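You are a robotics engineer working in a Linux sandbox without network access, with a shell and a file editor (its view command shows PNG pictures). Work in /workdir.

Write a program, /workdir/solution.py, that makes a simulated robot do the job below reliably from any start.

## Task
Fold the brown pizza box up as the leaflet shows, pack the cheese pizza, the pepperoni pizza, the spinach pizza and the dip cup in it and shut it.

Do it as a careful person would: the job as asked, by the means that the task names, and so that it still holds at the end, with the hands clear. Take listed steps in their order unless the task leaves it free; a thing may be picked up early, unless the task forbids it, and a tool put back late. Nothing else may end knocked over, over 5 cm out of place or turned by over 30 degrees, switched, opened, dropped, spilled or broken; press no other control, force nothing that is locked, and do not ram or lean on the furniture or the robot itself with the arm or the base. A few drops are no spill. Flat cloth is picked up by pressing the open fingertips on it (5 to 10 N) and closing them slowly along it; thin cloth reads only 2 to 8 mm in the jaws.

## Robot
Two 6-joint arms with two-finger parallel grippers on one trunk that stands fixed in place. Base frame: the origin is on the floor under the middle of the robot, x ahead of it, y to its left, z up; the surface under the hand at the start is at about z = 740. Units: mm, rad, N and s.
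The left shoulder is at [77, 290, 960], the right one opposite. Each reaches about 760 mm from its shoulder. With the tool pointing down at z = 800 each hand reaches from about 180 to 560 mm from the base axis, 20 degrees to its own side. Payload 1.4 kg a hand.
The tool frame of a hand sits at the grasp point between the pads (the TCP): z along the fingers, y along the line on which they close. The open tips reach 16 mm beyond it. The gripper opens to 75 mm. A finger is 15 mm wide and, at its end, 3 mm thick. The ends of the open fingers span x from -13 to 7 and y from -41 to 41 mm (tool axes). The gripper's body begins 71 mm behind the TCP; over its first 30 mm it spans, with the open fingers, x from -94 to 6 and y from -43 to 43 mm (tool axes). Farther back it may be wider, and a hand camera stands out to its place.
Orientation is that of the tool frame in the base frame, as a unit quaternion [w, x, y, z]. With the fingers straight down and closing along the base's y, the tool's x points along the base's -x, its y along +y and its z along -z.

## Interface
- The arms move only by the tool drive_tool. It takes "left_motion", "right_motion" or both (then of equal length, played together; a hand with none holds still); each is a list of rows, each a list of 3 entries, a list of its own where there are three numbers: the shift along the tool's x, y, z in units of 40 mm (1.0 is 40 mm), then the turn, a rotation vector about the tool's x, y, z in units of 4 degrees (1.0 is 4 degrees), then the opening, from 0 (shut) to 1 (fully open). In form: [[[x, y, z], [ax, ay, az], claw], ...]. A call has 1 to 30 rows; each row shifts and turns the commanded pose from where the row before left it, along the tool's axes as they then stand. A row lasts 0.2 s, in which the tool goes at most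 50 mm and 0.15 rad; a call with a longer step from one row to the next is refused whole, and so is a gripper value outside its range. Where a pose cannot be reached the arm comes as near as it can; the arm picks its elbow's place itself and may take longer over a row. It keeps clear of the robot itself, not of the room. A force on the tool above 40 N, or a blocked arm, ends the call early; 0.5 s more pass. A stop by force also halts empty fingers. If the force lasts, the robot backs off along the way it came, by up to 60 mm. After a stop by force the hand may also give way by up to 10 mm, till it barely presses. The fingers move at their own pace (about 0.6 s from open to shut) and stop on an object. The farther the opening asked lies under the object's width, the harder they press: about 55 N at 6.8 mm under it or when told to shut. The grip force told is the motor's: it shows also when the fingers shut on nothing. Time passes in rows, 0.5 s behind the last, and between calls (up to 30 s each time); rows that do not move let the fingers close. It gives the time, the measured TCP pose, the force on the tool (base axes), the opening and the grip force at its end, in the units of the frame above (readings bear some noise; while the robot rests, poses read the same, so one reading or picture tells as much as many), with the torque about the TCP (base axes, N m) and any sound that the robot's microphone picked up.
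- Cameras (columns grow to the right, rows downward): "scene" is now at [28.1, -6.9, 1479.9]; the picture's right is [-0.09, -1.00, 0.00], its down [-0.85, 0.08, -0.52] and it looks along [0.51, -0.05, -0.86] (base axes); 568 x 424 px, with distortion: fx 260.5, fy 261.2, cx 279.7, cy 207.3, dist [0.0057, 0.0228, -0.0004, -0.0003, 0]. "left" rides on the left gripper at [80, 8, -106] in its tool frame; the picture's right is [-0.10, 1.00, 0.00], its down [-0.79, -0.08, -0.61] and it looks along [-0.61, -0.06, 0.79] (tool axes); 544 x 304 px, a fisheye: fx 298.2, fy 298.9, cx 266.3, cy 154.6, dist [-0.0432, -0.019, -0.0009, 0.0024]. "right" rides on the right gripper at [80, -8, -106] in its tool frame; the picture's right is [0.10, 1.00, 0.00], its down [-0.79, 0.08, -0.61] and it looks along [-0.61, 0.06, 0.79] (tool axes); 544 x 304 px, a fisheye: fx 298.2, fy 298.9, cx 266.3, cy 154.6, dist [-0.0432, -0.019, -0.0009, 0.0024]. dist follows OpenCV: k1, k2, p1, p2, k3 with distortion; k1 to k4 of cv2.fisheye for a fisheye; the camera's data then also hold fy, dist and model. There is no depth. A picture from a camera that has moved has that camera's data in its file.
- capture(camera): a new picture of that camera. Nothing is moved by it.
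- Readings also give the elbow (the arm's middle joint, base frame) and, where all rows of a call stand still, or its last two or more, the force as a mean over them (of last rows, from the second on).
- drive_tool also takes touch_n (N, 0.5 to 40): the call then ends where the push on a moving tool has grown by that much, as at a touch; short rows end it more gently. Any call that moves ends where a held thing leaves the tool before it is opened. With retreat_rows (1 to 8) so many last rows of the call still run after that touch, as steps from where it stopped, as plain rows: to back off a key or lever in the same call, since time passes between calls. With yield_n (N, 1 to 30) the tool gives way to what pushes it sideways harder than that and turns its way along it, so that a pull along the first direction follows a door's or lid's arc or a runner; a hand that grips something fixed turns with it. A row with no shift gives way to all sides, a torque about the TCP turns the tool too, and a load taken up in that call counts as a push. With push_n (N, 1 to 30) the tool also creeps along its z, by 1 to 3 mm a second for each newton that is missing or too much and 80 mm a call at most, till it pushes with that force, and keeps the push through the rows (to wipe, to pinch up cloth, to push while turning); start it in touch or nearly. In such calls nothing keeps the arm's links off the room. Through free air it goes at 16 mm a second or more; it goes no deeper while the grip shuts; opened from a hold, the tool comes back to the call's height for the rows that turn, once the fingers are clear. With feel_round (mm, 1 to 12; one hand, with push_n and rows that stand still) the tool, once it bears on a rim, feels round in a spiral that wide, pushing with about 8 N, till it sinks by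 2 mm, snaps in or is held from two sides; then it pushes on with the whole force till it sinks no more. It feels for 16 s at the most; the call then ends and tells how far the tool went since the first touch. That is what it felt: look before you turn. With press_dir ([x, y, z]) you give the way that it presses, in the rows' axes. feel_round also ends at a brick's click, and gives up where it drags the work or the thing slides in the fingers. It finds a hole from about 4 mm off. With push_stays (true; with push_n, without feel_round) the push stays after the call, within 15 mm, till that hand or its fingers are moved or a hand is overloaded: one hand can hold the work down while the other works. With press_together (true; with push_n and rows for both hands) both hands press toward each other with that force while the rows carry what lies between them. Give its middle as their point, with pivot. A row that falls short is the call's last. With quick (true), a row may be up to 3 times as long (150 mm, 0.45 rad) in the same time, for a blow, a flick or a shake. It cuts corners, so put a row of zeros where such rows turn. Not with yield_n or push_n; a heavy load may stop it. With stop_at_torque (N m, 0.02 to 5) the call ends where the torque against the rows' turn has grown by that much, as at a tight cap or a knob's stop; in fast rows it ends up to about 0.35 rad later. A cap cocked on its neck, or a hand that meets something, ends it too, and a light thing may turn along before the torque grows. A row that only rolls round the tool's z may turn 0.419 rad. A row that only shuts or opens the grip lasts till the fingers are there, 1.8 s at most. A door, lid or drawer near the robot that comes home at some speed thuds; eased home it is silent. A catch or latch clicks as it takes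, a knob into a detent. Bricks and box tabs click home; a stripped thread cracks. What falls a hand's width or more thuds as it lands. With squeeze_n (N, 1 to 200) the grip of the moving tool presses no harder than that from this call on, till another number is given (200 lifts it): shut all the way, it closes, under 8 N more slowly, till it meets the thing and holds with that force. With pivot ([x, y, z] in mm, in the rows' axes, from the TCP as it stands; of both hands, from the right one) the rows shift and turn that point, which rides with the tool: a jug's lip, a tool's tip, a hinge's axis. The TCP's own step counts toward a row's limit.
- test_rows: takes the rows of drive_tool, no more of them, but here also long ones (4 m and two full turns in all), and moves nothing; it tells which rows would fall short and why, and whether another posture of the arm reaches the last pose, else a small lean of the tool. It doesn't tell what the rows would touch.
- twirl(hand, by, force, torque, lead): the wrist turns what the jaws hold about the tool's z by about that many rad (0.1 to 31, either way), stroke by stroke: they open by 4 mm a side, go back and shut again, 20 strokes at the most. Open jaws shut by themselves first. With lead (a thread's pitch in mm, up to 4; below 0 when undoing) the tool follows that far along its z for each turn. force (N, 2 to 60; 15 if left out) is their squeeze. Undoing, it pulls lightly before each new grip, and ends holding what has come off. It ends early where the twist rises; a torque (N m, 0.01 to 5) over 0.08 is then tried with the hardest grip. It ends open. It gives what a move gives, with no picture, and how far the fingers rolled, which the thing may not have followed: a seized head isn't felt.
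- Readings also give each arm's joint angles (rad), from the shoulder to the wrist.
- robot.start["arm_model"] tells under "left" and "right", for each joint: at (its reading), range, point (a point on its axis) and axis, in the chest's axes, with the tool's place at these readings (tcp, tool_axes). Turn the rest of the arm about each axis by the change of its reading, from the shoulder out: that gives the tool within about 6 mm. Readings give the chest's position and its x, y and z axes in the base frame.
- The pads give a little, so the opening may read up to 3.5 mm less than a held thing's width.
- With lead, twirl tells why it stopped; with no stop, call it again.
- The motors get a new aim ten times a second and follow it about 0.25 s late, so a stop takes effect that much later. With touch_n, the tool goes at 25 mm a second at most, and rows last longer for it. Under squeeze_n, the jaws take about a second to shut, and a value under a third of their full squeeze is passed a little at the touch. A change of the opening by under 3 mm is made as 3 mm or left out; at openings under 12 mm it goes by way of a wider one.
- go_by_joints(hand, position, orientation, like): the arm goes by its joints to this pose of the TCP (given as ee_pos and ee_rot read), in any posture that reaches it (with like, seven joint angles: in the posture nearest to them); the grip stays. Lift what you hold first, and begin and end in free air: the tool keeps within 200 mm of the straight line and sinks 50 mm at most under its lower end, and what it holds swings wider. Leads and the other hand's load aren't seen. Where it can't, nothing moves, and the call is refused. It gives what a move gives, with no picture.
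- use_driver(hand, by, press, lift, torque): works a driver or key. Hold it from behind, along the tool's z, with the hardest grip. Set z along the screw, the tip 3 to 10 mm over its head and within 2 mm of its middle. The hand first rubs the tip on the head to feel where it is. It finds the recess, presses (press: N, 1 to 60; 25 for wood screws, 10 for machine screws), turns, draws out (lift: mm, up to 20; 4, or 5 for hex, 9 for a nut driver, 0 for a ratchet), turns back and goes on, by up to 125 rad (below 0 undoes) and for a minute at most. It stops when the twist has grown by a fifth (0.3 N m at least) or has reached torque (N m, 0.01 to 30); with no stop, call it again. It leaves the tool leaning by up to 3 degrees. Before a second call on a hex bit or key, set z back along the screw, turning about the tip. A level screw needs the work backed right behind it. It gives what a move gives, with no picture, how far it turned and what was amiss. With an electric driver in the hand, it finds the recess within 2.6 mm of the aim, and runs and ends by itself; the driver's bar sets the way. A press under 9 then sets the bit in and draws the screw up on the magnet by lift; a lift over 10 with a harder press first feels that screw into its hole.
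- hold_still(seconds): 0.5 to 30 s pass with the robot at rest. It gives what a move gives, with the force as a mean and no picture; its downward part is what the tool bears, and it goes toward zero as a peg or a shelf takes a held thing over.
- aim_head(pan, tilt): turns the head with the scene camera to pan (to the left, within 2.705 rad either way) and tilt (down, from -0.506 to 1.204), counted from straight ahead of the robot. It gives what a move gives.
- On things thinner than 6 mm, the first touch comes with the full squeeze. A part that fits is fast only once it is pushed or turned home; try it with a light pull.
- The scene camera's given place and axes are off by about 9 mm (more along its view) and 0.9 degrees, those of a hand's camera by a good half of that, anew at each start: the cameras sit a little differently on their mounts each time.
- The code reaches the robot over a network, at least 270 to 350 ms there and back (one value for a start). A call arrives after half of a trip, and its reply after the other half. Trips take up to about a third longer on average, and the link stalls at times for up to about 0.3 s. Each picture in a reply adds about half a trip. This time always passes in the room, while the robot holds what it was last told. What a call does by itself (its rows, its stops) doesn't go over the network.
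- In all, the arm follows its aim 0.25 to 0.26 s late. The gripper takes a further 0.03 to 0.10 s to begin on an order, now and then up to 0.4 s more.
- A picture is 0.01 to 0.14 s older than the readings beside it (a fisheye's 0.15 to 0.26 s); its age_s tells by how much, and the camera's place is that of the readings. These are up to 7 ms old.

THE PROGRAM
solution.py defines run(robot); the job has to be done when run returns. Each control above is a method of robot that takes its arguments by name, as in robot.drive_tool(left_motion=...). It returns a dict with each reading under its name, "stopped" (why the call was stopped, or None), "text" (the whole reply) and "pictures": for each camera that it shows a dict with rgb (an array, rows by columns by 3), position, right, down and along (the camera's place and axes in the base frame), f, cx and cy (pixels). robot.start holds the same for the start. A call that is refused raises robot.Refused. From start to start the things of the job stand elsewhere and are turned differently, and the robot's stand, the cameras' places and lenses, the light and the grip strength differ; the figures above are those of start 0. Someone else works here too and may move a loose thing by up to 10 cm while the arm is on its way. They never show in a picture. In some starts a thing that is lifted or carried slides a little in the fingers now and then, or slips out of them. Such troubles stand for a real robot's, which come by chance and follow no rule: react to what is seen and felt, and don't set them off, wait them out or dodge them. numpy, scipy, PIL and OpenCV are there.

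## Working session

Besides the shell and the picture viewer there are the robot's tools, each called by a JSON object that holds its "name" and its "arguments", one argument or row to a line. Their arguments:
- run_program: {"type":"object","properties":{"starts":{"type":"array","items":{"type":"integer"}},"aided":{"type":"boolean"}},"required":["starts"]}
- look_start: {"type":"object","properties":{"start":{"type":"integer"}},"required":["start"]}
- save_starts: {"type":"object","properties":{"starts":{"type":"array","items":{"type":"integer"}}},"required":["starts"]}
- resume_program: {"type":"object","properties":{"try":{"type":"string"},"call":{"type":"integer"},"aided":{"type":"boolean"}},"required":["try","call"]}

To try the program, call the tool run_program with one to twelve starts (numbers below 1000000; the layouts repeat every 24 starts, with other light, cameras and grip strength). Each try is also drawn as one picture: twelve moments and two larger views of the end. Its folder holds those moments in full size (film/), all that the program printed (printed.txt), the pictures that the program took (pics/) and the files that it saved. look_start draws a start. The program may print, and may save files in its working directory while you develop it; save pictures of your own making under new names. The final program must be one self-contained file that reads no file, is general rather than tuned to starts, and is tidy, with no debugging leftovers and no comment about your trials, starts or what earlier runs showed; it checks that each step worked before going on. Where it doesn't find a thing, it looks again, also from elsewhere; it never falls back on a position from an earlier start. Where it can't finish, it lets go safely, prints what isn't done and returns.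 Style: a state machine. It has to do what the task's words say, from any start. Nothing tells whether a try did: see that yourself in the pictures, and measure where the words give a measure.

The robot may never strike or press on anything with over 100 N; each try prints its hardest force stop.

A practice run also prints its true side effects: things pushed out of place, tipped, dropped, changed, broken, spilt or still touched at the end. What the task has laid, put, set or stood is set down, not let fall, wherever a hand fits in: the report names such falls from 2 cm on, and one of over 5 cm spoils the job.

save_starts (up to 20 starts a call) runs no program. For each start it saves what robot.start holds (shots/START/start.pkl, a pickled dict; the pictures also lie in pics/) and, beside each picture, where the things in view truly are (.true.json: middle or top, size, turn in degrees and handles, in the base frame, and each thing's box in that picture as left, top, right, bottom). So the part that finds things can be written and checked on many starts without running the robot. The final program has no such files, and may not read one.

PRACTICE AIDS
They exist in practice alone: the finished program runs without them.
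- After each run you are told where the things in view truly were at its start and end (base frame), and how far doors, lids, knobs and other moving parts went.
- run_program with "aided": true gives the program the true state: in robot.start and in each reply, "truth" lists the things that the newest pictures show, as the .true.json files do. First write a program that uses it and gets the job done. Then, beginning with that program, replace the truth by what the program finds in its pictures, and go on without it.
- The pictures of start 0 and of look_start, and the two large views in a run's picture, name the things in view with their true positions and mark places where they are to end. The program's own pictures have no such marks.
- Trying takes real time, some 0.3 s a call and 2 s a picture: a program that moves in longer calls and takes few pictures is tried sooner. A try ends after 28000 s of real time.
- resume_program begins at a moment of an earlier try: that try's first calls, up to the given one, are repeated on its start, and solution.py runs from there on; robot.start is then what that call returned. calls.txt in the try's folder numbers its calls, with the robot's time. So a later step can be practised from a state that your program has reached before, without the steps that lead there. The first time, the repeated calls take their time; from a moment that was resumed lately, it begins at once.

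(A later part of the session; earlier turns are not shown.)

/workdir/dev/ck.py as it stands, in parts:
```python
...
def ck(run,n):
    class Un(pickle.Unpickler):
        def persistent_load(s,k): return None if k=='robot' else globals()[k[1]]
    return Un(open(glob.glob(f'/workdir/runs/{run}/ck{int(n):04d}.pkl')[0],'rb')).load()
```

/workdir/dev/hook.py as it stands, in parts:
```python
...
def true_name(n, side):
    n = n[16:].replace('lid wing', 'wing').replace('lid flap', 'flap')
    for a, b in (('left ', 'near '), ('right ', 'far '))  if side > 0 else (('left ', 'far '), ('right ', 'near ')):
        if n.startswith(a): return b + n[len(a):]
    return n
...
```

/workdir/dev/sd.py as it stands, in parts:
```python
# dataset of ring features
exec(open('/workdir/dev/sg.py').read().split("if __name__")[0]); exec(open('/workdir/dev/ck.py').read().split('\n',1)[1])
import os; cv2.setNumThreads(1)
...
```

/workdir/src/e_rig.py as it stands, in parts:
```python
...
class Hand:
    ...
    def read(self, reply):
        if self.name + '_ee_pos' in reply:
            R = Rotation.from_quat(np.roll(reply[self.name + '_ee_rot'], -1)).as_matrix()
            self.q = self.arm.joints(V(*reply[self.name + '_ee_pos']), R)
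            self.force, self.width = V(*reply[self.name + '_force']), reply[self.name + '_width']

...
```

```bash
cd /workdir; cat src/e_rig.py
```

```text
# ---------------------------------------------------------------- the robot

@dataclass(frozen=True)
class Aim:
    """Where a point of the tool is truly to be, how the tool is to stand, its opening, the force that the point is to exert
    and the most that the jaws may press. A springy force is one that has to suit the card's stiffness."""
    point: np.ndarray
    R: np.ndarray
    grip: float = 0.
    tip: np.ndarray = field(default_factory=TIPS.copy)
    force: np.ndarray = field(default_factory=V(0, 0, 0).copy)
    squeeze: float = 25.
    springy: bool = False

    def but(self, **changes):
        return replace(self, **changes)

    def shifted(self, by, **changes):
        return replace(self, point=self.point + by, **changes)

    def by_tip(self, tip):
        """The same pose, told by another point of the tool."""
        return replace(self, point=self.point + self.R @ (tip - self.tip), tip=tip)

    def steps_to(self, other, n):
        return [self.towards(other, (k + 1) / n) for k in range(n)]

    def towards(self, other, share):
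        mix = lambda a, b: a + (b - a) * share
        return Aim(mix(self.point, other.point), rotmat(rotvec(other.R @ self.R.T) * share) @ self.R, mix(self.grip, other.grip),
                   mix(self.tip, other.tip), mix(self.force, other.force), other.squeeze, other.springy)


class Hand:
    """One arm with what is known of its errors: joints (6, degrees), place (3) and the camera's turn on its mount (3)."""

    def __init__(self, name, start):
        self.name = name
        self.arm = Arm(1 if name == 'left' else -1)
        self.errors = np.zeros(12)
        self.read(start)
        self.lens, (p, R) = View(start['pictures'][name]), self.arm.pose(self.q)
        self.mount = R.T @ (self.lens.p - p), R.T @ self.lens.R
        self.shift, self.cargo = np.zeros(3), None
        self.sent, self.aim = self.q, self.now(grip=1.)

    def read(self, reply):
        if self.name + '_ee_pos' in reply:
            R = Rotation.from_quat(np.roll(reply[self.name + '_ee_rot'], -1)).as_matrix()
            self.q = self.arm.joints(V(*reply[self.name + '_ee_pos']), R)
            self.force, self.width = V(*reply[self.name + '_force']), reply[self.name + '_width']

    def revise(self, errors):
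        """Takes on new errors; the aim is then where the same command truly leads."""
        q = self.joints(self.aim.point, self.aim.R, self.aim.tip)
        self.errors = errors
        p, R = self.true_pose(q)
        self.aim = self.aim.but(point=p + R @ self.aim.tip, R=R)

    def true_pose(self, q):
        p, R = self.arm.pose(q + np.radians(self.errors[:6]))
        return p + self.errors[6:9], R

    def now(self, tip=TIPS, grip=None):
        """Where the hand truly is."""
        p, R = self.true_pose(self.q)
        return Aim(p + R @ tip, R, self.aim.grip if grip is None else grip, tip)

    def joints(self, point, R, tip):
        """The readings at which the tool truly stands so."""
        return self.arm.joints(point - R @ tip - self.errors[6:9], R) - np.radians(self.errors[:6])

    def command(self, aim):
        """The joints to ask for: beyond the aim by as much as they give way under its force."""
        q = self.joints(aim.point, aim.R, aim.tip)
        return q + aim.force @ self.arm.jacobian(q, aim.point)[:3] / 1000 / STIFFNESS

    def load(self):
        """The force that the steered point exerts, from how far the joints give way."""
        friction = V(.5, 1.5, 1.2, .14, .12, .07)
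        levers = self.arm.jacobian(self.q, self.now(self.aim.tip).point)[:3].T / 1000
        return np.linalg.lstsq(levers / friction[:, None], STIFFNESS * (self.sent - self.q) / friction, rcond=None)[0]

    def balls(self, q, grip, table):
        """The balls of GUARD, where the robot takes them to be, or those of another table, where they truly are."""
        grip = self.cargo.width / 75 if self.cargo else grip
        if table is GUARD:
            return self.arm.balls(q, grip, table)
        centres, radii = self.arm.balls(q + np.radians(self.errors[:6]), grip, table)
        return centres + self.errors[6:9], radii

    def ends(self, q, grip):
        """The balls of the fingertips and of what they hold."""
        p, R = self.true_pose(q)
        return joined(self.balls(q, grip, ENDS), *[self.cargo.balls(p + R @ PADS)] if self.cargo else [])

    def sweep(self, aims):
        """What the robot keeps clear for this hand through these aims."""
        balls = [self.balls(q, aim.grip, GUARD) for aim in aims for q in (self.command(aim), self.joints(aim.point, aim.R, aim.tip))]
        return np.array([centres for centres, _ in balls]), balls[0][1]

    def lens_at(self, aim):
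        """A view, for its geometry alone, as this hand would have it at that aim."""
        self.lens.p, self.lens.R = aim.point + aim.R @ (self.mount[0] - aim.tip), aim.R @ self.mount[1]
        return self.lens

    def place_camera(self, view):
        """Sets a view of this hand where its camera truly is; gives how it depends on the errors."""
        q = self.arm.joints(*self.carrier(view))
        p, R = self.true_pose(q)
        R = R @ rotmat(np.radians(self.errors[9:]))
        view.p, view.R = p + R @ (self.mount[0] + self.shift), R @ self.mount[1]
        return self.dependence(q)

    def dependence(self, q):
        """How the camera's place (mm) and turn (degrees) depend on the errors."""
        p, R = self.true_pose(q)
        lever = R @ self.mount[0]
        by_joints = self.arm.jacobian(q, p + lever) * np.repeat([np.pi / 180, 1], 3)[:, None]
        return np.c_[by_joints, np.eye(6, 3), np.r_[np.radians(np.cross(R.T, lever).T), R]]

    def carrier(self, view):
        """The pose that the tool read when a view was taken."""
        R = view.given[1] @ self.mount[1].T
        return view.given[0] - R @ self.mount[0], R

    def camera_shift(self, view):
        view.p, view.R = view.given
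        return view.camera_shift(*self.carrier(view))


class Rig:
    """Moves the hands and takes pictures. Each picture of the box refines, in one Kalman filter, the errors of both arms (12 each),
    those of the scene camera (6) and the box's place (3)."""

    def __init__(self, robot):
        self.robot = robot
        self.hands = [Hand(name, robot.start) for name in HANDS]
        self.box, self.clicks, self.failures, self.chance = None, 0, 0, np.random.default_rng(0)
        self.table_edge, self.leaflet = 200., np.full(Plan.GRID.shape[1], 600.)
        self.boards, self.feet, self.outcomes = np.zeros((0, 3)), {}, [{}]
        self.forget()

    def forget(self):
        """Starts the filter anew."""
        self.doubt = np.diag(np.r_[np.tile([.7, 1, 1.2, 2.5, 2.5, 2.5, 7, 6, 4, .4, .4, .4], 2), 9, 9, 10, .8, .8, .8, 0, 0, 0] ** 2)
        self.scene_errors = np.zeros(6)
        for hand in self.hands:
            hand.revise(np.zeros(12))

    def other(self, hand):
        return self.hands[1 - self.hands.index(hand)]

    def note(self, reply):
        for hand in self.hands:
            hand.read(reply)
        self.clicks += str(reply.get('heard')).count('click')
        return reply

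    def expect(self, names, *outcomes):
        """Notes how these creases may stand after the next step, if not as now. The last outcome is the most in the way."""
        self.outcomes = [dict(zip(names, angles)) for angles in ([self.box.angles[name] for name in names], *outcomes)]

    def assume(self):
        self.box = self.box and self.box.folded(self.outcomes[-1])

    # Motion

    def play(self, paths, still=0, **options):
        """Plays equally long lists of (joints, opening), one for each hand that moves. The robot stops where card that lay
        between the fingers leaves them; that matters only to a hand that carries."""
        if min(slack(q) for path in paths.values() for q, _ in path) < -21:
            raise Trouble('a pose is out of reach')
        rows, steps = {hand: [] for hand in paths}, []
        for index, step in enumerate(zip(*(path + path[-1:] * still for path in paths.values()))):
            ends = [hand.arm.pose(np.array([hand.sent, q])) for hand, (q, _) in zip(paths, step)]
            n = int(max(max(norm(p[1] - p[0]) / 45, norm(rotvec(R[0].T @ R[1])) / .14) for p, R in ends)) + 1
            steps += [index] * n
            for hand, (q, grip) in zip(paths, step):
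                p, R = hand.arm.pose(np.linspace(hand.sent, q, n + 1))
                rows[hand] += [[(R[k].T @ (p[k + 1] - p[k]) / 40).round(9).tolist(), (np.degrees(rotvec(R[k].T @ R[k + 1])) / 4).round(9).tolist(),
                                float(np.clip(grip, 0, 1))] for k in range(n)]
                hand.sent = q
        for first in range(0, len(steps), 30):
            reply = self.note(self.robot.drive_tool(**{hand.name + '_motion': part[first:first + 30] for hand, part in rows.items()}, **options))
            if reply['stopped'] or 'short' in reply['text']:
                for hand in paths:
                    hand.sent, hand.aim = hand.q, hand.now(grip=hand.width / 75)
                row = re.search(r'row (\d+).*held thing', reply['stopped'] or '')
                if not row or any(hand.cargo for hand in paths):
                    raise Trouble(f'a move ended early: {reply["stopped"] or re.search(".*short.*", reply["text"])[0]}')
                say('goes on after', reply['stopped'])
                rest = {hand: path[min(steps[first + int(row[1]) - 1], len(path) - 1):] for hand, path in paths.items()}
                return self.play(rest, still, **options)

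    def follow(self, plans, speed=20., still=1, **options):
        """Takes each hand along straight lines through its aims; speed is in mm a row."""
        paths, last = {hand: [] for hand in plans}, {hand: hand.aim.by_tip(aims[0].tip) for hand, aims in plans.items()}
        for step in zip(*plans.values()):
            n = int(max(max(norm(b.point - a.point) / speed, norm(rotvec(a.R.T @ b.R)) / .12, norm(b.force - a.force) / 4)
                        for a, b in zip(last.values(), step)) - 1e-6) + 1
            for hand, goal in zip(plans, step):
                paths[hand] += [(hand.command(aim), aim.grip) for aim in last[hand].steps_to(goal, n)]
                last[hand] = goal
        self.play(paths, still, **options)
        for hand, aim in last.items():
            hand.aim = aim

    def move(self, hand, *aims, **options):
        self.follow({hand: aims}, **options)

    def wait(self, seconds):
        self.note(self.robot.hold_still(seconds=seconds))

    def obstacles(self, *boxes):
        """Balls all over the box, as it stands or in each of these states, the boards and the things to be packed."""
        things = [thing.balls(foot + Z * thing.height / 2) for thing, foot in self.feet.items()]
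        return joined((self.boards + Z * BOARD / 3, BOARD * 2 / 3), *things, *(box.balls for box in boxes or [self.box] if box))

    def before_leaflet(self, points):
        return np.interp(points[..., 1], Plan.GRID[0, :, 1], self.leaflet) - points[..., 0]

    def clearance(self, hand, q, grip, obstacles, least_slack=1):
        """The least gap of the hand, but for its fingertips, to the robot's body, the table, the leaflet and the obstacles."""
        centres, radii = hull = hand.balls(q, grip, HULL)
        height = centres[..., 2] - TABLE
        leaflet = np.maximum(self.before_leaflet(centres) + .2 * height, height - 300)
        gaps = np.minimum(body_gap(hand.arm.balls(q, grip, GUARD[:19])) - 8, (np.minimum(height, leaflet) - radii).min(-1))
        return np.where(slack(q) > least_slack, np.minimum(gaps, gap(hull, obstacles)), -999)

    def rise(self, hand, aim, height, drift):
        """Joints on the way from an aim up to that height of the fingertips, and at last aside by the drift.
        The hand draws in where reach ends, and leans where the wrist's range does."""
        climb = max(height - aim.by_tip(TIPS).point[2], 0)
        inward, way, drawn = unit((hand.arm.base - aim.point) * [1, 1, 0]), [], 0
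        for share in np.linspace(0, 1, int((climb + norm(drift)) / 20) + 2):
            point = aim.point + share * climb * Z + share ** 2 * drift
            while not (q := hand.joints(point + drawn * inward, aim.R, aim.tip))[2] > LOWEST[2] and drawn < 120:
                drawn += 2
            way.append(np.clip(q, LOWEST + .05 * share, HIGHEST - .05 * share))
        return np.array(way)

    def room(self, hand, q, grip, obstacles):
        """The least gap of the hand, with its fingertips and what they hold, to the obstacles and to the other arm."""
        other = self.other(hand)
        return np.min([self.clearance(hand, q, grip, obstacles, -3), gap(hand.ends(q, grip), obstacles) - 2,
                       gap(hand.balls(q, grip, GUARD), other.balls(other.sent, other.aim.grip, GUARD)) - 14], 0)

    def route(self, hand, goal):
        """The joints of a way through free air to the goal, the index at which the opening changes, and its least gap.
        It tries plain ways first, the lowest first, and then any."""
        side, obstacles, chance, best = hand.arm.side, self.obstacles(), np.random.default_rng(0), (None, 0, -np.inf)

        def room_from_end(way, grip):
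            gaps = self.room(hand, way, grip, obstacles)
            return (gaps + 5 + max(3 - gaps[0], 0) * np.maximum(1 - np.arange(len(way)) / 4, 0)).min()

        plain = sorted(itertools.product((50, 70, 90, 115, 160, 220, 270), (0, .15, .3, .5)), key=lambda way: way[0] + 400 * way[1])
        for k in range(len(plain) + 250):
            if k < len(plain):
                heights, swing, drifts = plain[k][:1] * 2, plain[k][1], np.zeros((2, 3))
            else:
                heights, swing, drifts = 40 + 240 * chance.random(2) ** 2, chance.random() / 2, chance.normal(0, 60, (2, 3)) * [1, 1, 0]
            up, down = (self.rise(hand, aim, TABLE + height, drift) for aim, height, drift in zip((hand.aim, goal), heights, drifts))
            ends = [q + np.eye(6)[0] * side * np.clip(.8 - side * q[0], 0, swing) for q in (up[-1], down[-1])]
            across = np.r_[np.linspace(up[-1], ends[0], 5), np.linspace(*ends, 24)[1:-1], np.linspace(ends[1], down[-1], 5)]
            if not np.isfinite(across).all():
                continue
            least = min(self.room(hand, across, goal.grip, obstacles).min(), hand.ends(across, goal.grip)[0][..., 2].min() - TABLE - 30)
            if least > best[2] + 1:
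                least = min(least, room_from_end(up, hand.aim.grip), room_from_end(down, goal.grip))
            if least > best[2] + 1:
                best = np.r_[up, across[1:-1], down[::-1]], len(up), least
            if best[2] > (7 if k < len(plain) else 3):
                break
        return best

    def lowered(self, hand, way):
        """The same way, but no higher than need be, so that a thing that slips out of the fingers does not fall far."""
        p, R = hand.arm.pose(np.concatenate([np.linspace(a, b, 3, endpoint=False) for a, b in zip(way, way[1:])] + [way[-1:]]))
        drops = np.arange(0, 120, 4)
        q = np.nan_to_num(hand.arm.joints(p[:, None] - drops[:, None] * Z, R[:, None]))
        free = (self.room(hand, q, 0, self.obstacles()) > 9) & (hand.ends(q, 0)[0][..., 2].min(-1) > TABLE + 32) & (slack(q) > 2)
        drop = drops[np.maximum(free.cumprod(1).sum(1) - 1, 0)]
        drop[[0, -1]] = 0
        drop = (drop + cdist(p[:, :2], p[:, :2]) * 1.5 + abs(np.arange(len(p))[:, None] - np.arange(len(p))) * .3 + p[:, 2:] - p[:, 2]).min(1)
        return hand.arm.joints(p - np.maximum(drop, 0)[:, None] * Z, R)

    def travel(self, hand, goal, **options):
        """Goes up, across and down to the goal, gently at both ends, and slowly and low with a thing in the fingers."""
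        way, turn, least = self.route(hand, goal)
        if least < -3:
            raise Trouble(f'no free way for the {hand.name} hand')
        way, pace = (self.lowered(hand, way), .45) if hand.cargo else (way, 1)
        p, R = hand.arm.pose(way)
        lengths = np.maximum(norm(np.diff(p, axis=0)) / 40, norm(rotvec(R[1:] @ R[:-1].transpose(0, 2, 1))) / .13) / pace
        marks = np.r_[0, np.cumsum(lengths + 1e-6)]
        n = int(marks[-1]) + 4
        steps = np.minimum(np.minimum(np.arange(1, n + 1) / 2, np.arange(n, 0, -1) / 4), 1)
        path = [(V(*(np.interp(at, marks, joint) for joint in way.T)), hand.aim.grip if at < marks[turn - 1] - 1e-3 else goal.grip)
                for at in np.cumsum(steps) / steps.sum() * marks[-1]]
        self.play({hand: path}, still=2, **options)
        hand.aim = goal

    def park(self, hand, afresh=False):
        """Takes a hand out to its side; afresh also makes the robot's command and this one agree again."""
        goal = Aim(V(300, 550 * hand.arm.side, 940), frame(-Z, -X), 1.)
        if norm(hand.aim.point - goal.point) > 25:
            self.travel(hand, goal)
        if afresh:
            hand.sent = hand.command(goal)
            p, R = hand.arm.pose(hand.sent)
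            self.note(self.robot.go_by_joints(hand=hand.name, position=p.tolist(), orientation=np.roll(Rotation.from_matrix(R).as_quat(), 1).tolist()))

    def withdraw(self):
        """Ends whatever the hands were doing: they let go, draw back along their fingers and park."""
        self.assume()
        for hand in sorted(self.hands, key=lambda hand: (hand.aim.force[2] < -8, -hand.now().point[2])):
            free = hand.now(grip=max(hand.aim.grip, min(hand.width / 75 + .2, 1)))
            ways = [free.shifted(way * 35) for way in (-free.R[:, 2], Z, 0 * Z)]
            hand.cargo = None
            for _ in range(3):
                try:
                    self.move(hand, free, free, next((aim for aim in ways if slack(hand.command(aim)) > -5), free), speed=8)
                    self.park(hand, afresh=True)
                    break
                except (Trouble, self.robot.Refused):
                    free = hand.now()
                    ways = [free.shifted(Z * up) for up in (70, 30, 0)]

    # Pictures

    def view(self, hand=None):
        """A new picture from a hand, or from the scene camera, with how its place depends on the filter's state."""
        name = hand.name if hand else 'scene'
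        view = View(self.note(self.robot.capture(camera=name))['pictures'][name])
        view.depends = np.zeros((6, len(self.doubt)))
        if hand:
            first = 12 * self.hands.index(hand)
            view.given = view.p, view.R
            view.depends[:, first:first + 12] = hand.place_camera(view)
        else:
            view.p, view.R = view.p + self.scene_errors[:3], rotmat(np.radians(self.scene_errors[3:])) @ view.R
            view.depends[:, 24:30] = np.eye(6)
        view.noise = np.diag(np.repeat([1.2, .3] if hand else [3, .3], 3) ** 2)
        return view

    def unsettle(self, mm, degrees):
        """Notes that the box may have moved by about so much."""
        self.doubt[30:, 30:] += np.diag(V(mm, mm, degrees) ** 2)

    def fit(self, view, skip=(), least=.6, earlier=()):
        """Refines the state by a view of the box, but for the panels to skip, and keeps earlier views true to it.
        Tells whether the box is there as thought."""
        H = view.depends.copy()
        H[:3, 30:] = -np.c_[X, Y, np.radians(np.cross(Z, view.p - self.box.centre))]
        H[5, 32] = -1
        expected, box, place = H @ self.doubt @ H.T + view.noise, self.box, (view.p, view.R)
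        far = 2.5 * view.f[0] * (np.sqrt(expected[0, 0] + expected[1, 1]) / (view.p[2] - TABLE) + np.radians(np.sqrt(expected[5, 5])) / 2)
        share, move, left = view.register(box, expected, skip, [r for r in (48, 32, 20, 12, 7, 4, 3) if r <= max(far, 7)])
        view.share = share
        if share < least:
            view.p, view.R = place
            return False
        self.correct(H, expected, move, left)
        for each in (view, *earlier):
            each.anchor(box, self.box)
        return True

    def felt(self, hand, height):
        """Refines the state by a touch of the steered point at a known height."""
        point, H, first = hand.now(hand.aim.tip).point, np.zeros((1, len(self.doubt))), 12 * self.hands.index(hand)
        H[0, first:first + 9] = *np.radians(hand.arm.jacobian(hand.q, point)[2]), *Z
        if abs(height - point[2]) < 6:
            self.correct(H, H @ self.doubt @ H.T + 1, V(height - point[2]), 0)

    def correct(self, H, expected, found, left):
        gain = self.doubt @ H.T @ np.linalg.inv(expected)
        change = gain @ found
        self.doubt = self.doubt - gain @ (expected - left) @ gain.T
        for hand, part in zip(self.hands, (change[:12], change[12:24])):
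            hand.revise(hand.errors + part)
        self.scene_errors = self.scene_errors + change[24:30]
        self.box = self.box.moved(*(self.box.centre[:2] + change[30:32]), self.box.yaw + change[32])
```

```bash
cd /workdir; python3 dev/pry.py 088 | tail -80; cat dev/pry.py dev/x.sh dev/sh.sh dev/pv.py
```

```text
11 #133 side OK  right [148 -60 .] [-.19 .25 -.95] [-35 -80 3.] [.48 -.25 -.84] off -8 -0 -4 ld -21 -3 -2 h 3 4 -2
11 #431 wing OK  left [135.7 290 0 ] [-.18 -.26 -.95] [-35 290 3.] [.33 .17 -.93] off -11 3 -3 ld -20 -0 -3 h 1 -3 -5
12 #139 side OK  right [148 -30 .] [-.19 .26 -.95] [-35 20 3.] [.52 -.17 -.84] off -9 3 -3 ld -20 5 -4 h 1 3 -1
12 #455 wing OK  left [135.7 265 0 ] [-.19 -.26 -.95] [-35 290 3.] [.48 .25 -.84] off -8 6 -3 ld -20 2 -2 h 2 -5 -6
2 #139 side OK  right [148 -60 .] [-.18 .48 -.86] [-35 -20 3.] [.17 -.52 -.84] off -7 -0 -3 ld -20 4 -1 h 2 4 -0
2 #213 side OK  right [-148 60 .] [.19 .25 -.95] [35 80 3.] [-.33 -.57 -.75] off 10 1 2 ld 19 4 -10 h -8 2 -5
2 #467 wing OK  left [135.7 290 0 ] [-.19 .02 -.98] [-20 270 3.] [.17 .52 -.84] off -12 -3 -3 ld -20 -1 -3 h 4 -8 -2
20 #216 side OK  left [-148 -30 .] [.19 -.25 -.95] [20 -0 3.] [-.33 .57 -.75] off 8 1 2 ld 20 5 -11 h -10 1 -4
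20 #511 wing OK  left [-135.7 265 0 ] [.19 -.48 -.86] [35 310 3.] [.25 .48 -.84] off 11 -7 1 ld 19 10 -13 h -10 0 -6
4 #120 side OK  right [148 -60 .] [-.19 .48 -.86] [-35 -20 3.] [.17 -.52 -.84] off -9 0 -3 ld -20 3 -1 h 3 5 -1
5 #367 wing OK  left [135.7 240 0 ] [-.18 -.26 -.95] [-35 270 3.] [.63 .17 -.75] off -10 3 -3 ld -20 4 -2 h 4 -5 -3
6 #120 side OK  right [148 -60 .] [-.19 -.02 -.98] [-35 -40 3.] [.17 -.52 -.84] off -11 5 -3 ld -20 -0 -1 h 2 6 -2
6 #434 wing OK  left [135.7 240 0 ] [-.18 -.26 -.95] [-20 270 3.] [.63 .17 -.75] off -9 4 -3 ld -20 4 -2 h 1 -4 -5
8 #380 wing OK  left [135.7 265 0 ] [-.18 -.26 -.95] [-35 310 3.] [.63 .17 -.75] off -9 6 -3 ld -20 4 -2 h 3 -8 -5
import re,sys,glob
import numpy as np
for d in sorted(sum((glob.glob(f'/workdir/runs/{a}_start*') for a in sys.argv[1:]),[])):
    L=open(d+'/detail.txt').read().split('\n'); team=''
    for i,l in enumerate(L):
        if ' team ' in l: team=l
        if '==' in l: step=l.split()[2]
        m=re.search(r'bend (.) aim \[(.*?)\] off \[(.*?)\] f \[(.*?)\] load \[(.*?)\]',l)
        if m and step in('side','wing','flap'):
            f=np.array(m[4].split(),float)
            if np.hypot(f[0],f[1])>20 and f[2]>-10:
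                h=re.search(r'off \[(.*?)\]',L[i+1]); 
                got=next(x for x in L[i:] if ' got ' in x); a=int(re.search(r'got -?\d+/(-?\d+)',got)[1])
                t=re.sub(r'\s+',' ',team.split(' ',3)[3]).replace('. ',' ').replace('[ ','[')
                n=lambda s: ' '.join(f'{float(x):.0f}' for x in s.split())
                print(d[-7:].strip('_star'),l.split()[0],step,'OK ' if a>45 else f'X{a:2d}',t.replace('holder ','').replace(',','').replace('0.','.'),'off',n(m[3]),'ld',n(m[5]),'h',n(h[1]))
#!/bin/bash
# x.sh run from to : working lines, no holder
awk -F'[# ]' -v a=$2 -v b=$3 '$2>=a && $2<=b' /workdir/runs/$1/detail.txt | grep -v "fit \|whereab\|withdraw\|let_up\|look_from\|press \|bear_down\|{}" | grep -v "bend .*f \[[^]]*-\(27\|20\|18\|16\|15\)\. *\] load" | awk '/ land /{l=$0; next} {if(l){print l; l=""} print}' | sed "s/TRUE \[[^]]*\] [0-9]* //; s/\[ */[/g; s/  */ /g; s/\. / /g; s/\.\]/]/g; s/ \]/]/g; s/ bend / /; s/ aim / /; s/-0 /0 /g; s/'//g; s/ {.*chee.*//; s/ w [0-9.]* *$//" | cut -c1-${W:-150}
#!/bin/bash
# sh.sh run [from] : trace of the shutting
awk -F'[# ]' -v a=${2:-0} '$2>=a' /workdir/runs/$1/detail.txt | sed -n '/== shut\|shut l\|shut r/,$p' | grep "TRUE\|slope\|== \|got" | sed "s/^#[0-9]* //; s/\[ */[/g; s/  */ /g; s/\. / /g; s/'//g; s/TRUE \[[0-9]* \([-0-9]*\) [^]]*\] [0-9]*/\1/; s/slope //; s/\(near\|far\|inner\|front\|wall\) [a-z ]*: [0-9]*,* *//g; s/back wall/W/g; s/: /=/g" | uniq | tr '\n' ' ' | sed 's/==/\n==/g'; echo
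exec(open('/workdir/dev/off.py').read())
import sys
ims=[]
for n in sys.argv[2:]:
    d=pickle.load(open(f'/workdir/runs/{sys.argv[1]}/view{int(n):04d}.pkl','rb')); im=d['rgb']
    if not d['fisheye']: im=cv2.resize(im[110:310,90:450],None,fx=1.5,fy=1.5,interpolation=cv2.INTER_CUBIC)
    im=im.copy(); cv2.putText(im,n,(5,20),0,.7,(255,255,0),2); ims.append(im)
tile(ims,2 if len(ims)<5 else 3)
```

```bash
cd /workdir; for s in 0 5 9 11 12; do echo "--- $s"; grep -n "== lid\|== shut\|== press" runs/088_start$s/detail.txt | tr '\n' ' '; echo; done; W=130 dev/x.sh 088_start5 589 680 | head -50
```

```text
--- 0
588:#524 == lid t=1505 612:#541 == lid t=1546 636:#558 == lid t=1588 671:#592 == shut t=1718 
--- 5
637:#566 == lid t=1689 667:#589 == lid t=1743 704:#625 == lid t=1883 723:#647 == lid t=1947 753:#680 == shut t=2053 776:#706 == shut t=2138 799:#729 == shut t=2218 822:#752 == shut t=2299 845:#775 == shut t=2381 
--- 9
628:#560 == lid t=1628 656:#581 == lid t=1677 685:#603 == lid t=1727 722:#639 == lid t=1868 747:#665 == shut t=1960 760:#683 == shut t=2018 785:#710 == shut t=2109 812:#735 == shut t=2193 894:#787 == shut t=2348 
--- 11
688:#625 == lid t=1845 715:#645 == lid t=1893 752:#681 == lid t=2033 775:#705 == shut t=2125 796:#728 == shut t=2204 819:#751 == shut t=2284 842:#774 == shut t=2365 865:#797 == shut t=2443 
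--- 12
733:#654 == lid t=1867 760:#674 == lid t=1912 797:#710 == shut t=2051 818:#733 == shut t=2133 
#589 place [424 -84 740] 0 33 322.0 768.0
#589 == lid t=1743
#589 team 7.0 left [0 343.1 51.5] [0.24, -0.29, -0.93] holder [-8 -12 3] [-0.0, 0.49, -0.87]
#594 land r [-8 -12 -1.4] off [-0.2 -0.5 4.3] f [0 0 0] load [1.5 2.8 -7.6] F [-5.6 -3 8.2]
#598 l [0 334.3 22.8] off [0.7 -0.2 2.3] f [0 0 0] load [0.6 -0.5 -2.8] F [-0.9 0.7 3.2]
#599 l [0 334.3 22.8] off [1.3 2.3 1] f [0 0 0] load [0.8 -1.3 -2] F [-0.8 0.8 1.5]
#601 l [0 223.1 192.6] off [2.8 -1.6 -0.6] f [0 0 0] load [-1.1 -1.5 3.1] F [-5.3 6 -2.9]
#603 l [0 313.3 128.1] off [2.2 0.8 -0.1] f [0 0 0] load [-0.1 -0.4 0.6] F [0.2 -0.2 -3.1]
#605 l [0 309.4 10.3] off [-1 2.3 -1.5] f [0 0 0] load [1.8 -3.2 -3.3] F [4.7 3.2 -3]
#607 l [0 226.1 162.6] off [0.3 3.6 -5.5] f [0 -0.4 0.2] load [1.8 -3.4 1.5] F [4.2 2.9 -2.5]
#609 l [0 128.1 35.4] off [2.7 1.6 8.3] f [-0.1 -2.5 1.4] load [0.8 -10.8 -5] F [-2.1 11.4 7]
#610 l [0 97.5 43.9] off [4 -1.7 19.8] f [-0.4 -4.9 -1.2] load [-0.5 -15.2 -15.3] F [1.3 13 9.4]
#611 over {near back ear: 90, lid: 61, back wall: 64, far wing: 107, far back ear: 93}
#613 l [0 277.1 83.6] off [1.3 0.9 0.6] f [0 0 0] load [-0.6 -0.4 0.1] F [-3.9 -3.7 1.2]
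#617 place [428 -84 740] 0 36 326.0 772.0
#625 got 14/29 59/45
#625 {lid: 45}
#625 == lid t=1883
#625 team 4.9 left [0 289.9 114.8] [0.25, -0.86, -0.46] holder [8 -12 3] [0.25, 0.25, -0.94]
#629 land r [8 -12 0.3] off [-2.6 1.7 4.7] f [0 0 0] load [2.8 2.4 -8.8] F [-2.6 -0.8 6.5]
#639 place [428 -84 740] 0 110 326.0 772.0
#647 got 28/29 45/45
#647 == lid t=1947
#647 team 7.0 left [0 289.9 114.8] [0.34, -0.82, -0.46] holder [0 -12 3] [-0.17, 0.42, -0.89]
#653 land r [0 -12 -3.1] off [0.2 -2.5 5.1] f [0 0 0] load [0 2.5 -7] F [-1.9 -1 7]
#658 l [0 139.9 24.8] off [-1.1 0.3 0.7] f [0 0 0] load [2.2 -2.6 0.3] F [0.4 2.9 2.1]
#659 l [0 99.9 46.7] off [-3.1 -0.5 1.1] f [0 -3.4 -3.8] load [0.5 -4.4 -5.8] F [-1.1 5.4 3.7]
#660 over {lid: 26, back wall: 85, far back ear: 89}
#662 l [0 279.7 84.3] off [-1.1 0.3 -3.5] f [0 0 0] load [-2.2 1.8 1.9] F [-3 -2.2 1.3]
#672 place [420 -84 740] 0 111 318.0 764.0
#680 got 37/37 39/38
#680 {lid: 38, flap: 68}
#680 == shut t=2053
```

```bash
cd /workdir; for s in 0 2 5 6 8 9 11 12 14; do echo -n "$s: "; awk '/== lid/{f=1} f' runs/088_start$s/detail.txt | grep -m1 " team " | cut -c1-200;  done; ls runs/088_start5/ | head -30; ls runs/088_start5/pics | tail -30
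```

```text
0: #524 team 6.0 left [  0.  349.3  49.1] [0.24, -0.4, -0.88] holder [  8. -12.   3.] [0.25, 0.25, -0.94]
2: #666 team 6.1 left [ -0.  347.9  49.7] [0.24, -0.37, -0.9] holder [  0. -12.   3.] [-0.0, 0.49, -0.87]
5: #566 team 6.7 left [  0.  343.1  51.5] [0.24, -0.29, -0.93] holder [ 8. -4.  3.] [-0.17, 0.42, -0.89]
6: #673 team 6.0 left [  0.  347.   50.1] [0.24, -0.36, -0.9] holder [  0. -12.   3.] [0.25, 0.25, -0.94]
8: #581 team 5.9 left [  0.  347.2  50. ] [0.24, -0.36, -0.9] holder [  0. -12.   3.] [0.25, 0.25, -0.94]
9: #560 team 6.4 left [  0.  344.3  51.1] [0.24, -0.31, -0.92] holder [  0. -12.   3.] [0.25, 0.25, -0.94]
11: #625 team 6.4 left [  0.  347.1  50.1] [0.24, -0.36, -0.9] holder [  0. -12.   3.] [0.25, 0.25, -0.94]
12: #654 team 5.8 left [  0.  348.5  49.5] [0.24, -0.39, -0.89] holder [  0. -12.   3.] [0.25, 0.25, -0.94]
14: #531 team 5.8 left [  0.  345.9  50.5] [0.24, -0.34, -0.91] holder [  0. -12.   3.] [0.25, 0.25, -0.94]
calls.txt
ck0006.pkl
ck0047.pkl
ck0068.pkl
ck0105.pkl
ck0138.pkl
ck0168.pkl
ck0196.pkl
ck0230.pkl
ck0262.pkl
ck0288.pkl
ck0316.pkl
ck0352.pkl
ck0392.pkl
ck0425.pkl
ck0460.pkl
ck0481.pkl
ck0503.pkl
ck0524.pkl
ck0546.pkl
ck0566.pkl
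ck0589.pkl
ck0625.pkl
ck0647.pkl
ck0680.pkl
ck0706.pkl
ck0729.pkl
ck0752.pkl
ck0775.pkl
ck0798.pkl
770_scene.json
770_scene.png
773_right.json
773_right.png
777_right.json
777_right.png
781_scene.json
781_scene.png
793_scene.json
793_scene.png
796_right.json
796_right.png
800_right.json
800_right.png
804_scene.json
804_scene.png
816_scene.json
816_scene.png
819_right.json
819_right.png
823_right.json
823_right.png
827_scene.json
827_scene.png
839_scene.json
839_scene.png
842_right.json
842_right.png
846_right.json
846_right.png
```

```bash
cd /workdir; for a in "0 558 592" "2 666 760" "6 673 760" "8 581 660" "14 531 600" "9 603 639" "11 645 681" "12 674 710"; do set -- $a; echo "-- $1"; W=130 dev/x.sh 088_start$1 $2 $3 | awk '/land r|land l/{f=1} f' | grep -v "place\|==\|team" | sed -n '1p;7,14p' | cut -c1-110| grep -v "got\|holder"; done
```

```text
-- 0
#561 land r [-8 -12 2] off [-0.7 0.3 0.9] f [0 0 0] load [1.4 1.8 -4.7] F [-3.5 -3.8 12.2]
#574 l [0 226.1 162.6] off [-0.7 0.2 -5.5] f [0 -0.4 0.2] load [-0.5 5.9 6.5] F [3.3 3.5 -1.4]
#576 l [0 128.1 35.4] off [-3.8 -1 2.4] f [-0.1 -2.5 1.4] load [1.3 -2.1 1.1] F [-3.8 8.1 6.2]
#577 l [0 97.5 43.9] off [-4 -1.4 4.7] f [-0.4 -4.9 -1.2] load [0.9 -7.7 -5.5] F [1.7 14.4 5]
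#578 over {near back ear: 95, lid: 11, back wall: 91, far back ear: 95, far side: 90}
#580 l [0 277.1 83.6] off [1.3 -1.1 -0.9] f [0 0 0] load [-3.8 7.4 5.3] F [-2.4 -2.6 1.6]
-- 2
#670 land r [0 -12 0.3] off [-1.4 -2.6 2.9] f [0 0 0] load [1.4 3.2 -6.7] F [-5.8 -2.9 7.2]
#683 l [0 226.1 162.6] off [0.1 2.5 -5.3] f [0 -0.4 0.2] load [1.4 -2.3 2.4] F [1.5 2.4 -0.7]
#685 l [0 128.1 35.4] off [-3 1.5 -1.3] f [0 -2.5 1.4] load [1.9 -6 1.1] F [-3.6 7.3 3.9]
#686 l [0 97.5 43.9] off [-2.5 -2.2 4.9] f [0 -4.9 -1.2] load [1.4 -7.6 -5.9] F [-1.6 5.4 1.5]
#687 over {back wall: 90, near back ear: 90, far back ear: 90, lid: 12}
#689 l [0 277.1 83.6] off [0.7 0.3 -4.4] f [0 0 0] load [-2.3 2.7 2.1] F [1.6 -1.5 -3.3]
#705 shut l [0 182.1 75.6] off [-2.9 -0.6 1] f [0 0 0] load [1.9 -0.7 -0.3] F [-0.3 0.9 0.1]
#705 shut r [0 -100.4 36] off [-1.2 -2.5 -1] f [0 0 0] load [0.6 2.7 -2.2] F [-3 -0.6 0.9]
-- 6
#684 land l [-10 260 -1.4] off [-0.9 1.6 3.2] f [0 0 0] load [1.1 -1 -9.3] F [-5.3 2.3 7.3]
#688 drag l [4.7 257.5 1.8] off [-8.1 15 -1] f [1.9 3.9 -10] load [2.8 -1.1 -9.9] F [-6.5 2.6 10.6]
#689 drag r [-0.4 11.9 2.4] off [-1.5 0.3 0.1] f [0 0 -10] load [-0.1 -0.5 -9.6] F [1.4 -1 9.7]
#689 drag l [-3.4 272.4 0.8] off [-0.6 2.2 0.1] f [0 0 -10] load [0.1 -0.7 -10.8] F [3.2 -2 10.1]
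#697 land r [0 -12 0.3] off [-3 -1.2 1.9] f [0 0 0] load [1.3 1.3 -4.3] F [-3.9 -3.5 6.5]
#701 l [0 335.9 22.2] off [-2.4 1.6 1.6] f [0 0 0] load [1.3 -2.6 -5.9] F [-0.6 0.9 2.7]
#702 l [0 335.9 22.2] off [-1.7 -0.3 1.9] f [0 0 0] load [0.9 -1.8 -6] F [-0.2 1 1.7]
#704 l [0 224.5 193.7] off [-0.8 4.4 3.1] f [0 0 0] load [-0.4 -2.3 1.2] F [-6.4 5.7 -1.1]
#706 l [0 317.8 128.1] off [-0.3 0.9 -1.3] f [0 0 0] load [-0.4 -0.2 2.8] F [-0.1 -1.2 -3.2]
-- 8
#591 land l [10 230 -1.4] off [-1.2 0.4 3.7] f [0 0 0] load [1.6 -0.7 -10.6] F [-4.2 0.9 5.3]
#595 drag l [11.6 242.7 2.4] off [1.4 1.6 -0.9] f [0.7 4.2 -10] load [-0.2 3.7 -6.7] F [2.5 -3.4 9.6]
#596 drag r [2 17.8 1.3] off [-0.5 -0.1 0] f [0 0 -10] load [0.2 0 -10.2] F [-1 -4.5 9.4]
#596 drag l [13 244.3 1.4] off [0.1 -1.5 -0] f [0 0 -10] load [-0.2 0.6 -9.8] F [-3.7 0.2 9]
#603 land r [-8 -12 2] off [-0.8 -1.5 1.1] f [0 0 0] load [0.8 1.3 -1.1] F [-3.1 -2.7 8]
#607 l [0 336 22.2] off [-0.7 1 1.2] f [0 0 0] load [0.6 -1.2 -2] F [0.1 0.8 3.9]
#608 l [0 336 22.2] off [0.3 0.6 0.5] f [0 0 0] load [0.3 -1.3 -3.1] F [0.2 0.7 1.2]
#610 l [0 224.5 193.8] off [2.7 2.4 1.4] f [0 0 0] load [-1.6 -1.7 1] F [-3.7 6.2 -1.7]
#612 l [0 318.1 128.1] off [0.5 0.9 -3.3] f [0 0 0] load [-1.7 0 8.4] F [0 -1.6 -2.3]
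-- 14
#543 land l [30 230 -1.4] off [-4.3 2.3 2.8] f [0 0 0] load [1.5 -0.8 -8.2] F [-1.7 -0.4 8]
#547 drag l [43.6 231 1.5] off [-11.5 7.3 -0.9] f [1.8 3.9 -10] load [3.1 2.2 -10.5] F [-6.3 0 10.7]
#548 drag r [2.9 9 1.7] off [-3.1 1.9 -0.4] f [0 0 -10] load [0.8 -0.9 -9.9] F [3.3 0.5 12.6]
#548 drag l [32.1 238.3 0.6] off [-1.7 -1.2 0.4] f [0 0 -10] load [0.3 0.7 -12] F [4.3 -2.7 10.4]
#556 land r [0 -12 0.3] off [-3.9 0.6 2.5] f [0 0 0] load [1 -0.2 -0.9] F [-5 -3.2 9]
#561 l [0 335.5 22.4] off [-3.7 0.7 2] f [0 0 0] load [0.8 -0.5 0.3] F [-0.3 1.1 2]
#562 l [0 335.5 22.4] off [-3.7 1.7 1.1] f [0 0 0] load [0.8 -1.7 -2.5] F [-0.9 0.4 1.3]
#564 l [0 224.1 193.4] off [-2.6 2.6 3.1] f [0 0 0] load [0.9 1.5 -4.1] F [-3.5 6.5 -0.4]
#566 l [0 316.6 128.1] off [-1.7 0.5 -1.2] f [0 0 0] load [-0.5 0 2.5] F [-0.1 -0.9 -2.8]
-- 9
#608 land r [0 4 -1.4] off [-1.9 0.2 3.5] f [0 0 0] load [2.4 2.6 -3] F [-5.8 -2 7.7]
#621 l [0 226.1 162.6] off [-0.9 1.9 -5.9] f [0 -0.4 0.2] load [0.5 0.6 3.9] F [-0.1 1.8 -1.2]
#623 l [0 128.1 35.4] off [4.4 2.2 5.1] f [0 -2.5 1.4] load [-0.2 -8.5 -3.1] F [-0.5 12.7 5.7]
#624 l [0 97.5 43.9] off [5.1 -1.3 14.3] f [0 -4.9 -1.2] load [0.4 -12.4 -11.4] F [1.2 14.2 8.8]
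#625 over {lid: 82, near back ear: 156, back wall: 56, far wing: 113, far back ear: 152}
#627 l [0 277.1 83.6] off [0.4 -0.5 -0.3] f [0 0 0] load [-1.5 2.6 2.1] F [-4.2 -2.2 1.5]
-- 11
#650 land r [8 -12 -1.4] off [-1.7 -0.9 3.1] f [0 0 0] load [2.6 3.2 -9.6] F [-3.2 -1.8 11]
#663 l [0 226.1 162.6] off [0.9 2.5 -4.6] f [0 -0.4 0.2] load [1.7 -0.8 3.2] F [4.5 3.8 -1.4]
#665 l [0 128.1 35.4] off [4.6 4.8 3.5] f [0.1 -2.5 1.4] load [2.4 -19.5 -5.1] F [-3.5 12.7 6.8]
#666 l [0 97.5 43.9] off [5.1 -3.1 18.5] f [0.4 -4.9 -1.2] load [0 -15.7 -13.6] F [-0.7 11.3 11]
#667 over {lid: 62, back wall: 66, far back ear: 111, near back ear: 109}
#669 l [0 277.1 83.6] off [1 2.1 -1.7] f [0 0 0] load [0.7 -1.2 0.8] F [-0.1 -1.1 -2.6]
-- 12
#679 land r [0 -12 -1.4] off [0.1 -1.5 2.8] f [0 0 0] load [1.7 3 -7.5] F [-1.7 -1.9 7.4]
#692 l [0 226.1 162.6] off [-1.8 2.6 -3.8] f [0 -0.4 0.2] load [1.8 -2.5 2.2] F [4.6 2.9 -2.1]
#694 l [0 128.1 35.4] off [-0.9 1.6 8.4] f [0 -2.5 1.4] load [1.4 -12.7 -5.7] F [-3.4 11.6 8.4]
#695 l [0 97.5 43.9] off [0.4 -5.1 21.5] f [0 -4.9 -1.2] load [0.1 -10.6 -13.6] F [-1.5 9.6 12.7]
#696 over {lid: 53, far side: 89, far back ear: 88, back wall: 74}
#698 l [0 277.1 83.6] off [-3.2 1.6 -1.1] f [0 0 0] load [2.2 -4.1 -1.1] F [3.2 1.4 -3]
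```

```bash
cd /workdir; W=150 dev/x.sh 088_start5 680 752 | grep -v "place" | head -40; grep -i "shut:" runs/088_start5/printed.txt runs/088_start9/printed.txt runs/088_start11/printed.txt runs/088_start12/printed.txt | cut -c1-220 | head -20; dev/sh.sh 088_start12 | cut -c1-900
```

```text
#680 got 37/37 39/38
#680 {lid: 38, flap: 68}
#680 == shut t=2053
#684 shut l [0 165.6 82.8] off [-3.7 -3.1 1.4] f [0 0 0] load [0.2 8.2 1.8] F [0.1 0.2 1.4]
#684 shut r [0 -100.4 36] off [-0.7 -1 -0.1] f [0 0 0] load [0.7 0.5 0.2] F [0 -0.2 1.1]
#686 shut l [0 45.2 69.1] off [-1.5 -3.4 9.3] f [0 -1.3 -3.7] load [2.4 -8.9 -16.3] F [-4.3 10.2 19.1]
#686 shut r [0 -100.4 36] off [-0.1 -0.7 -0.3] f [0 1.3 0] load [0.2 1.6 0.2] F [0.8 -1.5 -0.3]
#686 slope [-6.2 150.1]
#687 shut l [0 45.2 60.4] off [-3.3 -3 12.2] f [0 -1.3 -3.7] load [3.7 -10.7 -17.8] F [-5.4 12.3 30.9]
#687 slope [-5.8 155.5]
#688 shut l [-1.1 66.2 63.2] off [0 0 0] f [0 0 0] load [0 0 0] F [-5.3 7.4 15.1]
#706 got 49/51 53/50 71/68
#706 == shut t=2138
#710 shut l [0 134.1 91.8] off [-2.3 -1 0.6] f [0 0 0] load [1 1.8 1.1] F [0.1 0.7 3.4]
#710 shut r [0 -100.4 36] off [-2.3 -1.3 -0.7] f [0 0 0] load [0.3 0.3 0.9] F [2.6 -0.8 -0.6]
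#711 shut l [0 45.2 69.1] off [2.6 -3.9 9.1] f [0 -1.3 -3.7] load [3.4 -8.8 -15] F [-2.5 4.3 13.2]
#711 shut r [0 -100.4 36] off [1 -1.3 0.9] f [0 1.3 0] load [0.3 2.1 -0.1] F [-1.5 -2.9 0.8]
#711 slope [-7.6 149.8]
#712 shut l [0 45.2 60.1] off [6.3 -7.4 15.7] f [0 -1.3 -3.7] load [3.4 -8.9 -16.1] F [-6.7 9.8 26.7]
#712 slope [-11.5 151.7]
#713 shut l [0 45.2 52.7] off [11 -10.2 20.2] f [0 -1.3 -3.7] load [3.2 -9.8 -18.4] F [-6.7 9.9 26.6]
#713 slope [-14.9 154.2]
#714 shut l [20.7 56.4 64.4] off [0 0 0] f [0 0 0] load [0 0 0] F [-5 7.7 12.5]
#729 got 51/51 50/50 71/68
#729 == shut t=2218
#733 shut l [0 132.9 93.2] off [-4.3 -2.5 1.8] f [0 0 0] load [1.8 4.8 1.7] F [2.3 -0.5 -2]
#733 shut r [0 -100.4 36] off [-3.9 -2.4 -1.8] f [0 0 0] load [0.7 1.5 -0.4] F [3.1 -1.2 -1.4]
#734 shut l [0 45.2 69.1] off [-3.1 -6 10.6] f [0 -1.3 -3.7] load [1.4 -4.2 -12.7] F [-3.3 4.6 13.9]
#734 shut r [0 -100.4 36] off [-2.7 0.1 0.3] f [0 1.3 0] load [0.6 2.2 -1.9] F [0.8 -0.4 -2]
#734 slope [-9.8 148.4]
#735 shut l [0 45.2 59] off [-3.4 -5.7 19.3] f [0 -1.3 -3.7] load [2.5 -10.3 -19.4] F [-0.2 6.3 25.6]
#735 slope [-9.9 149.4]
#736 shut l [0 45.2 49.8] off [-5.5 -5.7 23.1] f [0 -1.3 -3.7] load [3.4 -14 -24] F [-2.4 13.1 34.9]
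#736 slope [-10.1 154.4]
#737 shut l [-7.1 63.1 64.9] off [0 0 0] f [0 0 0] load [0 0 0] F [0.5 5.2 14.7]
#752 got 53/52 50/51 74/71
#752 == shut t=2299
runs/088_start5/printed.txt:[680 shut] shut: a move ended early: stopped in row 3 (left hand): the force on the tool passed its limit at 41 N (the readings are from after the stop); the commanded pose is now the measured
runs/088_start5/printed.txt:[706 shut] shut: a move ended early: stopped in row 3 (left hand): the force on the tool passed its limit at 44 N (the readings are from after the stop); the commanded pose is now the measured
runs/088_start5/printed.txt:[729 shut] shut: a move ended early: stopped in row 3 (left hand): the force on the tool passed its limit at 43 N (the readings are from after the stop); the commanded pose is now the measured
runs/088_start5/printed.txt:[752 shut] shut: a move ended early: stopped in row 3 (left hand): the force on the tool passed its limit at 42 N (the readings are from after the stop); the commanded pose is now the measured
runs/088_start5/printed.txt:[775 shut] shut: a move ended early: stopped in row 5 (left hand): the force on the tool passed its limit at 40 N (the readings are from after the stop); the commanded pose is now the measured
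runs/088_start9/printed.txt:[665 shut] shut: the box is not where it was
runs/088_start9/printed.txt:[683 shut] shut: a move ended early: stopped in row 4 (left hand): the force on the tool passed its limit at 42 N (the readings are from after the stop); the commanded pose is now the measured
runs/088_start9/printed.txt:[710 shut] shut: a move ended early: stopped in row 4 (left hand): the force on the tool passed its limit at 40 N (the readings are from after the stop); the commanded pose is now the measured
runs/088_start9/printed.txt:[787 shut] shut: a move ended early: right hand out of reach, approached as far as the arm can: row 2 (row 2: joint 6 at its end (1 is at the shoulder); short by 6.0 mm and 0.017 rad)
runs/088_start11/printed.txt:[705 shut] shut: a move ended early: stopped in row 3 (left hand): the force on the tool passed its limit at 45 N (the readings are from after the stop); the commanded pose is now the measure
runs/088_start11/printed.txt:[728 shut] shut: a move ended early: stopped in row 5 (left hand): the force on the tool passed its limit at 43 N (the readings are from after the stop); the commanded pose is now the measure
runs/088_start11/printed.txt:[751 shut] shut: a move ended early: stopped in row 3 (left hand): the force on the tool passed its limit at 42 N (the readings are from after the stop); the commanded pose is now the measure
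runs/088_start11/printed.txt:[774 shut] shut: a move ended early: stopped in row 2 (left hand): the force on the tool passed its limit at 43 N (the readings are from after the stop); the commanded pose is now the measure
runs/088_start11/printed.txt:[797 shut] shut: a move ended early: stopped in row 2 (left hand): the force on the tool passed its limit at 41 N (the readings are from after the stop); the commanded pose is now the measure
runs/088_start12/printed.txt:[710 shut] shut: a move ended early: stopped in row 5 (left hand): the force on the tool passed its limit at 45 N (the readings are from after the stop); the commanded pose is now the measure

== shut t=2051 [-15.1 138.9] [-26.2 145.5] got 48/47 43/46 73/66  -76 {} 
== shut t=2133 [-1.9 159.7] beside -75 {lid=72, W=90, } [-1.8 159.9] tuck -76 {flap=101} [-3.4 159.1] rub -86 {lid=77} [-11.6 165.1] rub -86 {flap=98, lid=80} [-12.7 169.3] rub -87 {flap=96, lid=82} [-12.3 170 ] rub -84 {flap=90, lid=88, W=87} [-9.4 173.8] free -82 {flap=87, lid=93} [-4.8 178.5] got 88/88 89/94 67/86  -82 {} 
== finish t=2244 
== None t=2244 
```

```bash
cd /workdir; cat dev/ck.py; cat > /tmp/a.py <<'E'
exec(open('/workdir/dev/ck.py').read())
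for r,ns in (('088_start5',(589,680,706)),('088_start9',(603,683)),('088_start11',(645,705)),('088_start12',(674,710,733)),('088_start0',(592,))):
    for n in ns:
        job,state,T=ck(r,n)
        a={true_name(k,job.rig.box.lid_side):round(t['now']) for k,t in T.items() if 'now' in t}
        print(r,n,state,{k.replace('back ','b').replace('near ','n').replace('far ','f'):v for k,v in a.items() if 'back' in k or 'wing' in k or 'side' in k or k in('lid','flap')})
E
python3 /tmp/a.py; ls runs/088_start5/film; grep -n "^68[4-9]\|^69[0-1]" runs/088_start5/calls.txt | cut -c1-120
```

```text
exec(open('/workdir/dev/off.py').read())
import io
def thing_named(n): return next(t for t in THINGS if t.name == n)
def ck(run,n):
    class Un(pickle.Unpickler):
        def persistent_load(s,k): return None if k=='robot' else globals()[k[1]]
    return Un(open(glob.glob(f'/workdir/runs/{run}/ck{int(n):04d}.pkl')[0],'rb')).load()
00_0s.png
01_139s.png
02_611s.png
03_879s.png
04_1259s.png
05_1545s.png
06_1759s.png
07_2012s.png
08_2102s.png
09_2187s.png
10_2349s.png
11_2477s.png
684:684 2067.2 s drive_tool
685:685 2074.1 s drive_tool
686:686 2075.6 s drive_tool
687:687 2077.5 s drive_tool
688:688 2078.9 s drive_tool
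689:689 2082.9 s drive_tool
690:690 2092.6 s drive_tool
691:691 2093.7 s go_by_jointsTraceback (most recent call last):
  File "/tmp/a.py", line 5, in <module>
    a={true_name(k,job.rig.box.lid_side):round(t['now']) for k,t in T.items() if 'now' in t}
       ^^^^^^^^^
NameError: name 'true_name' is not defined
```

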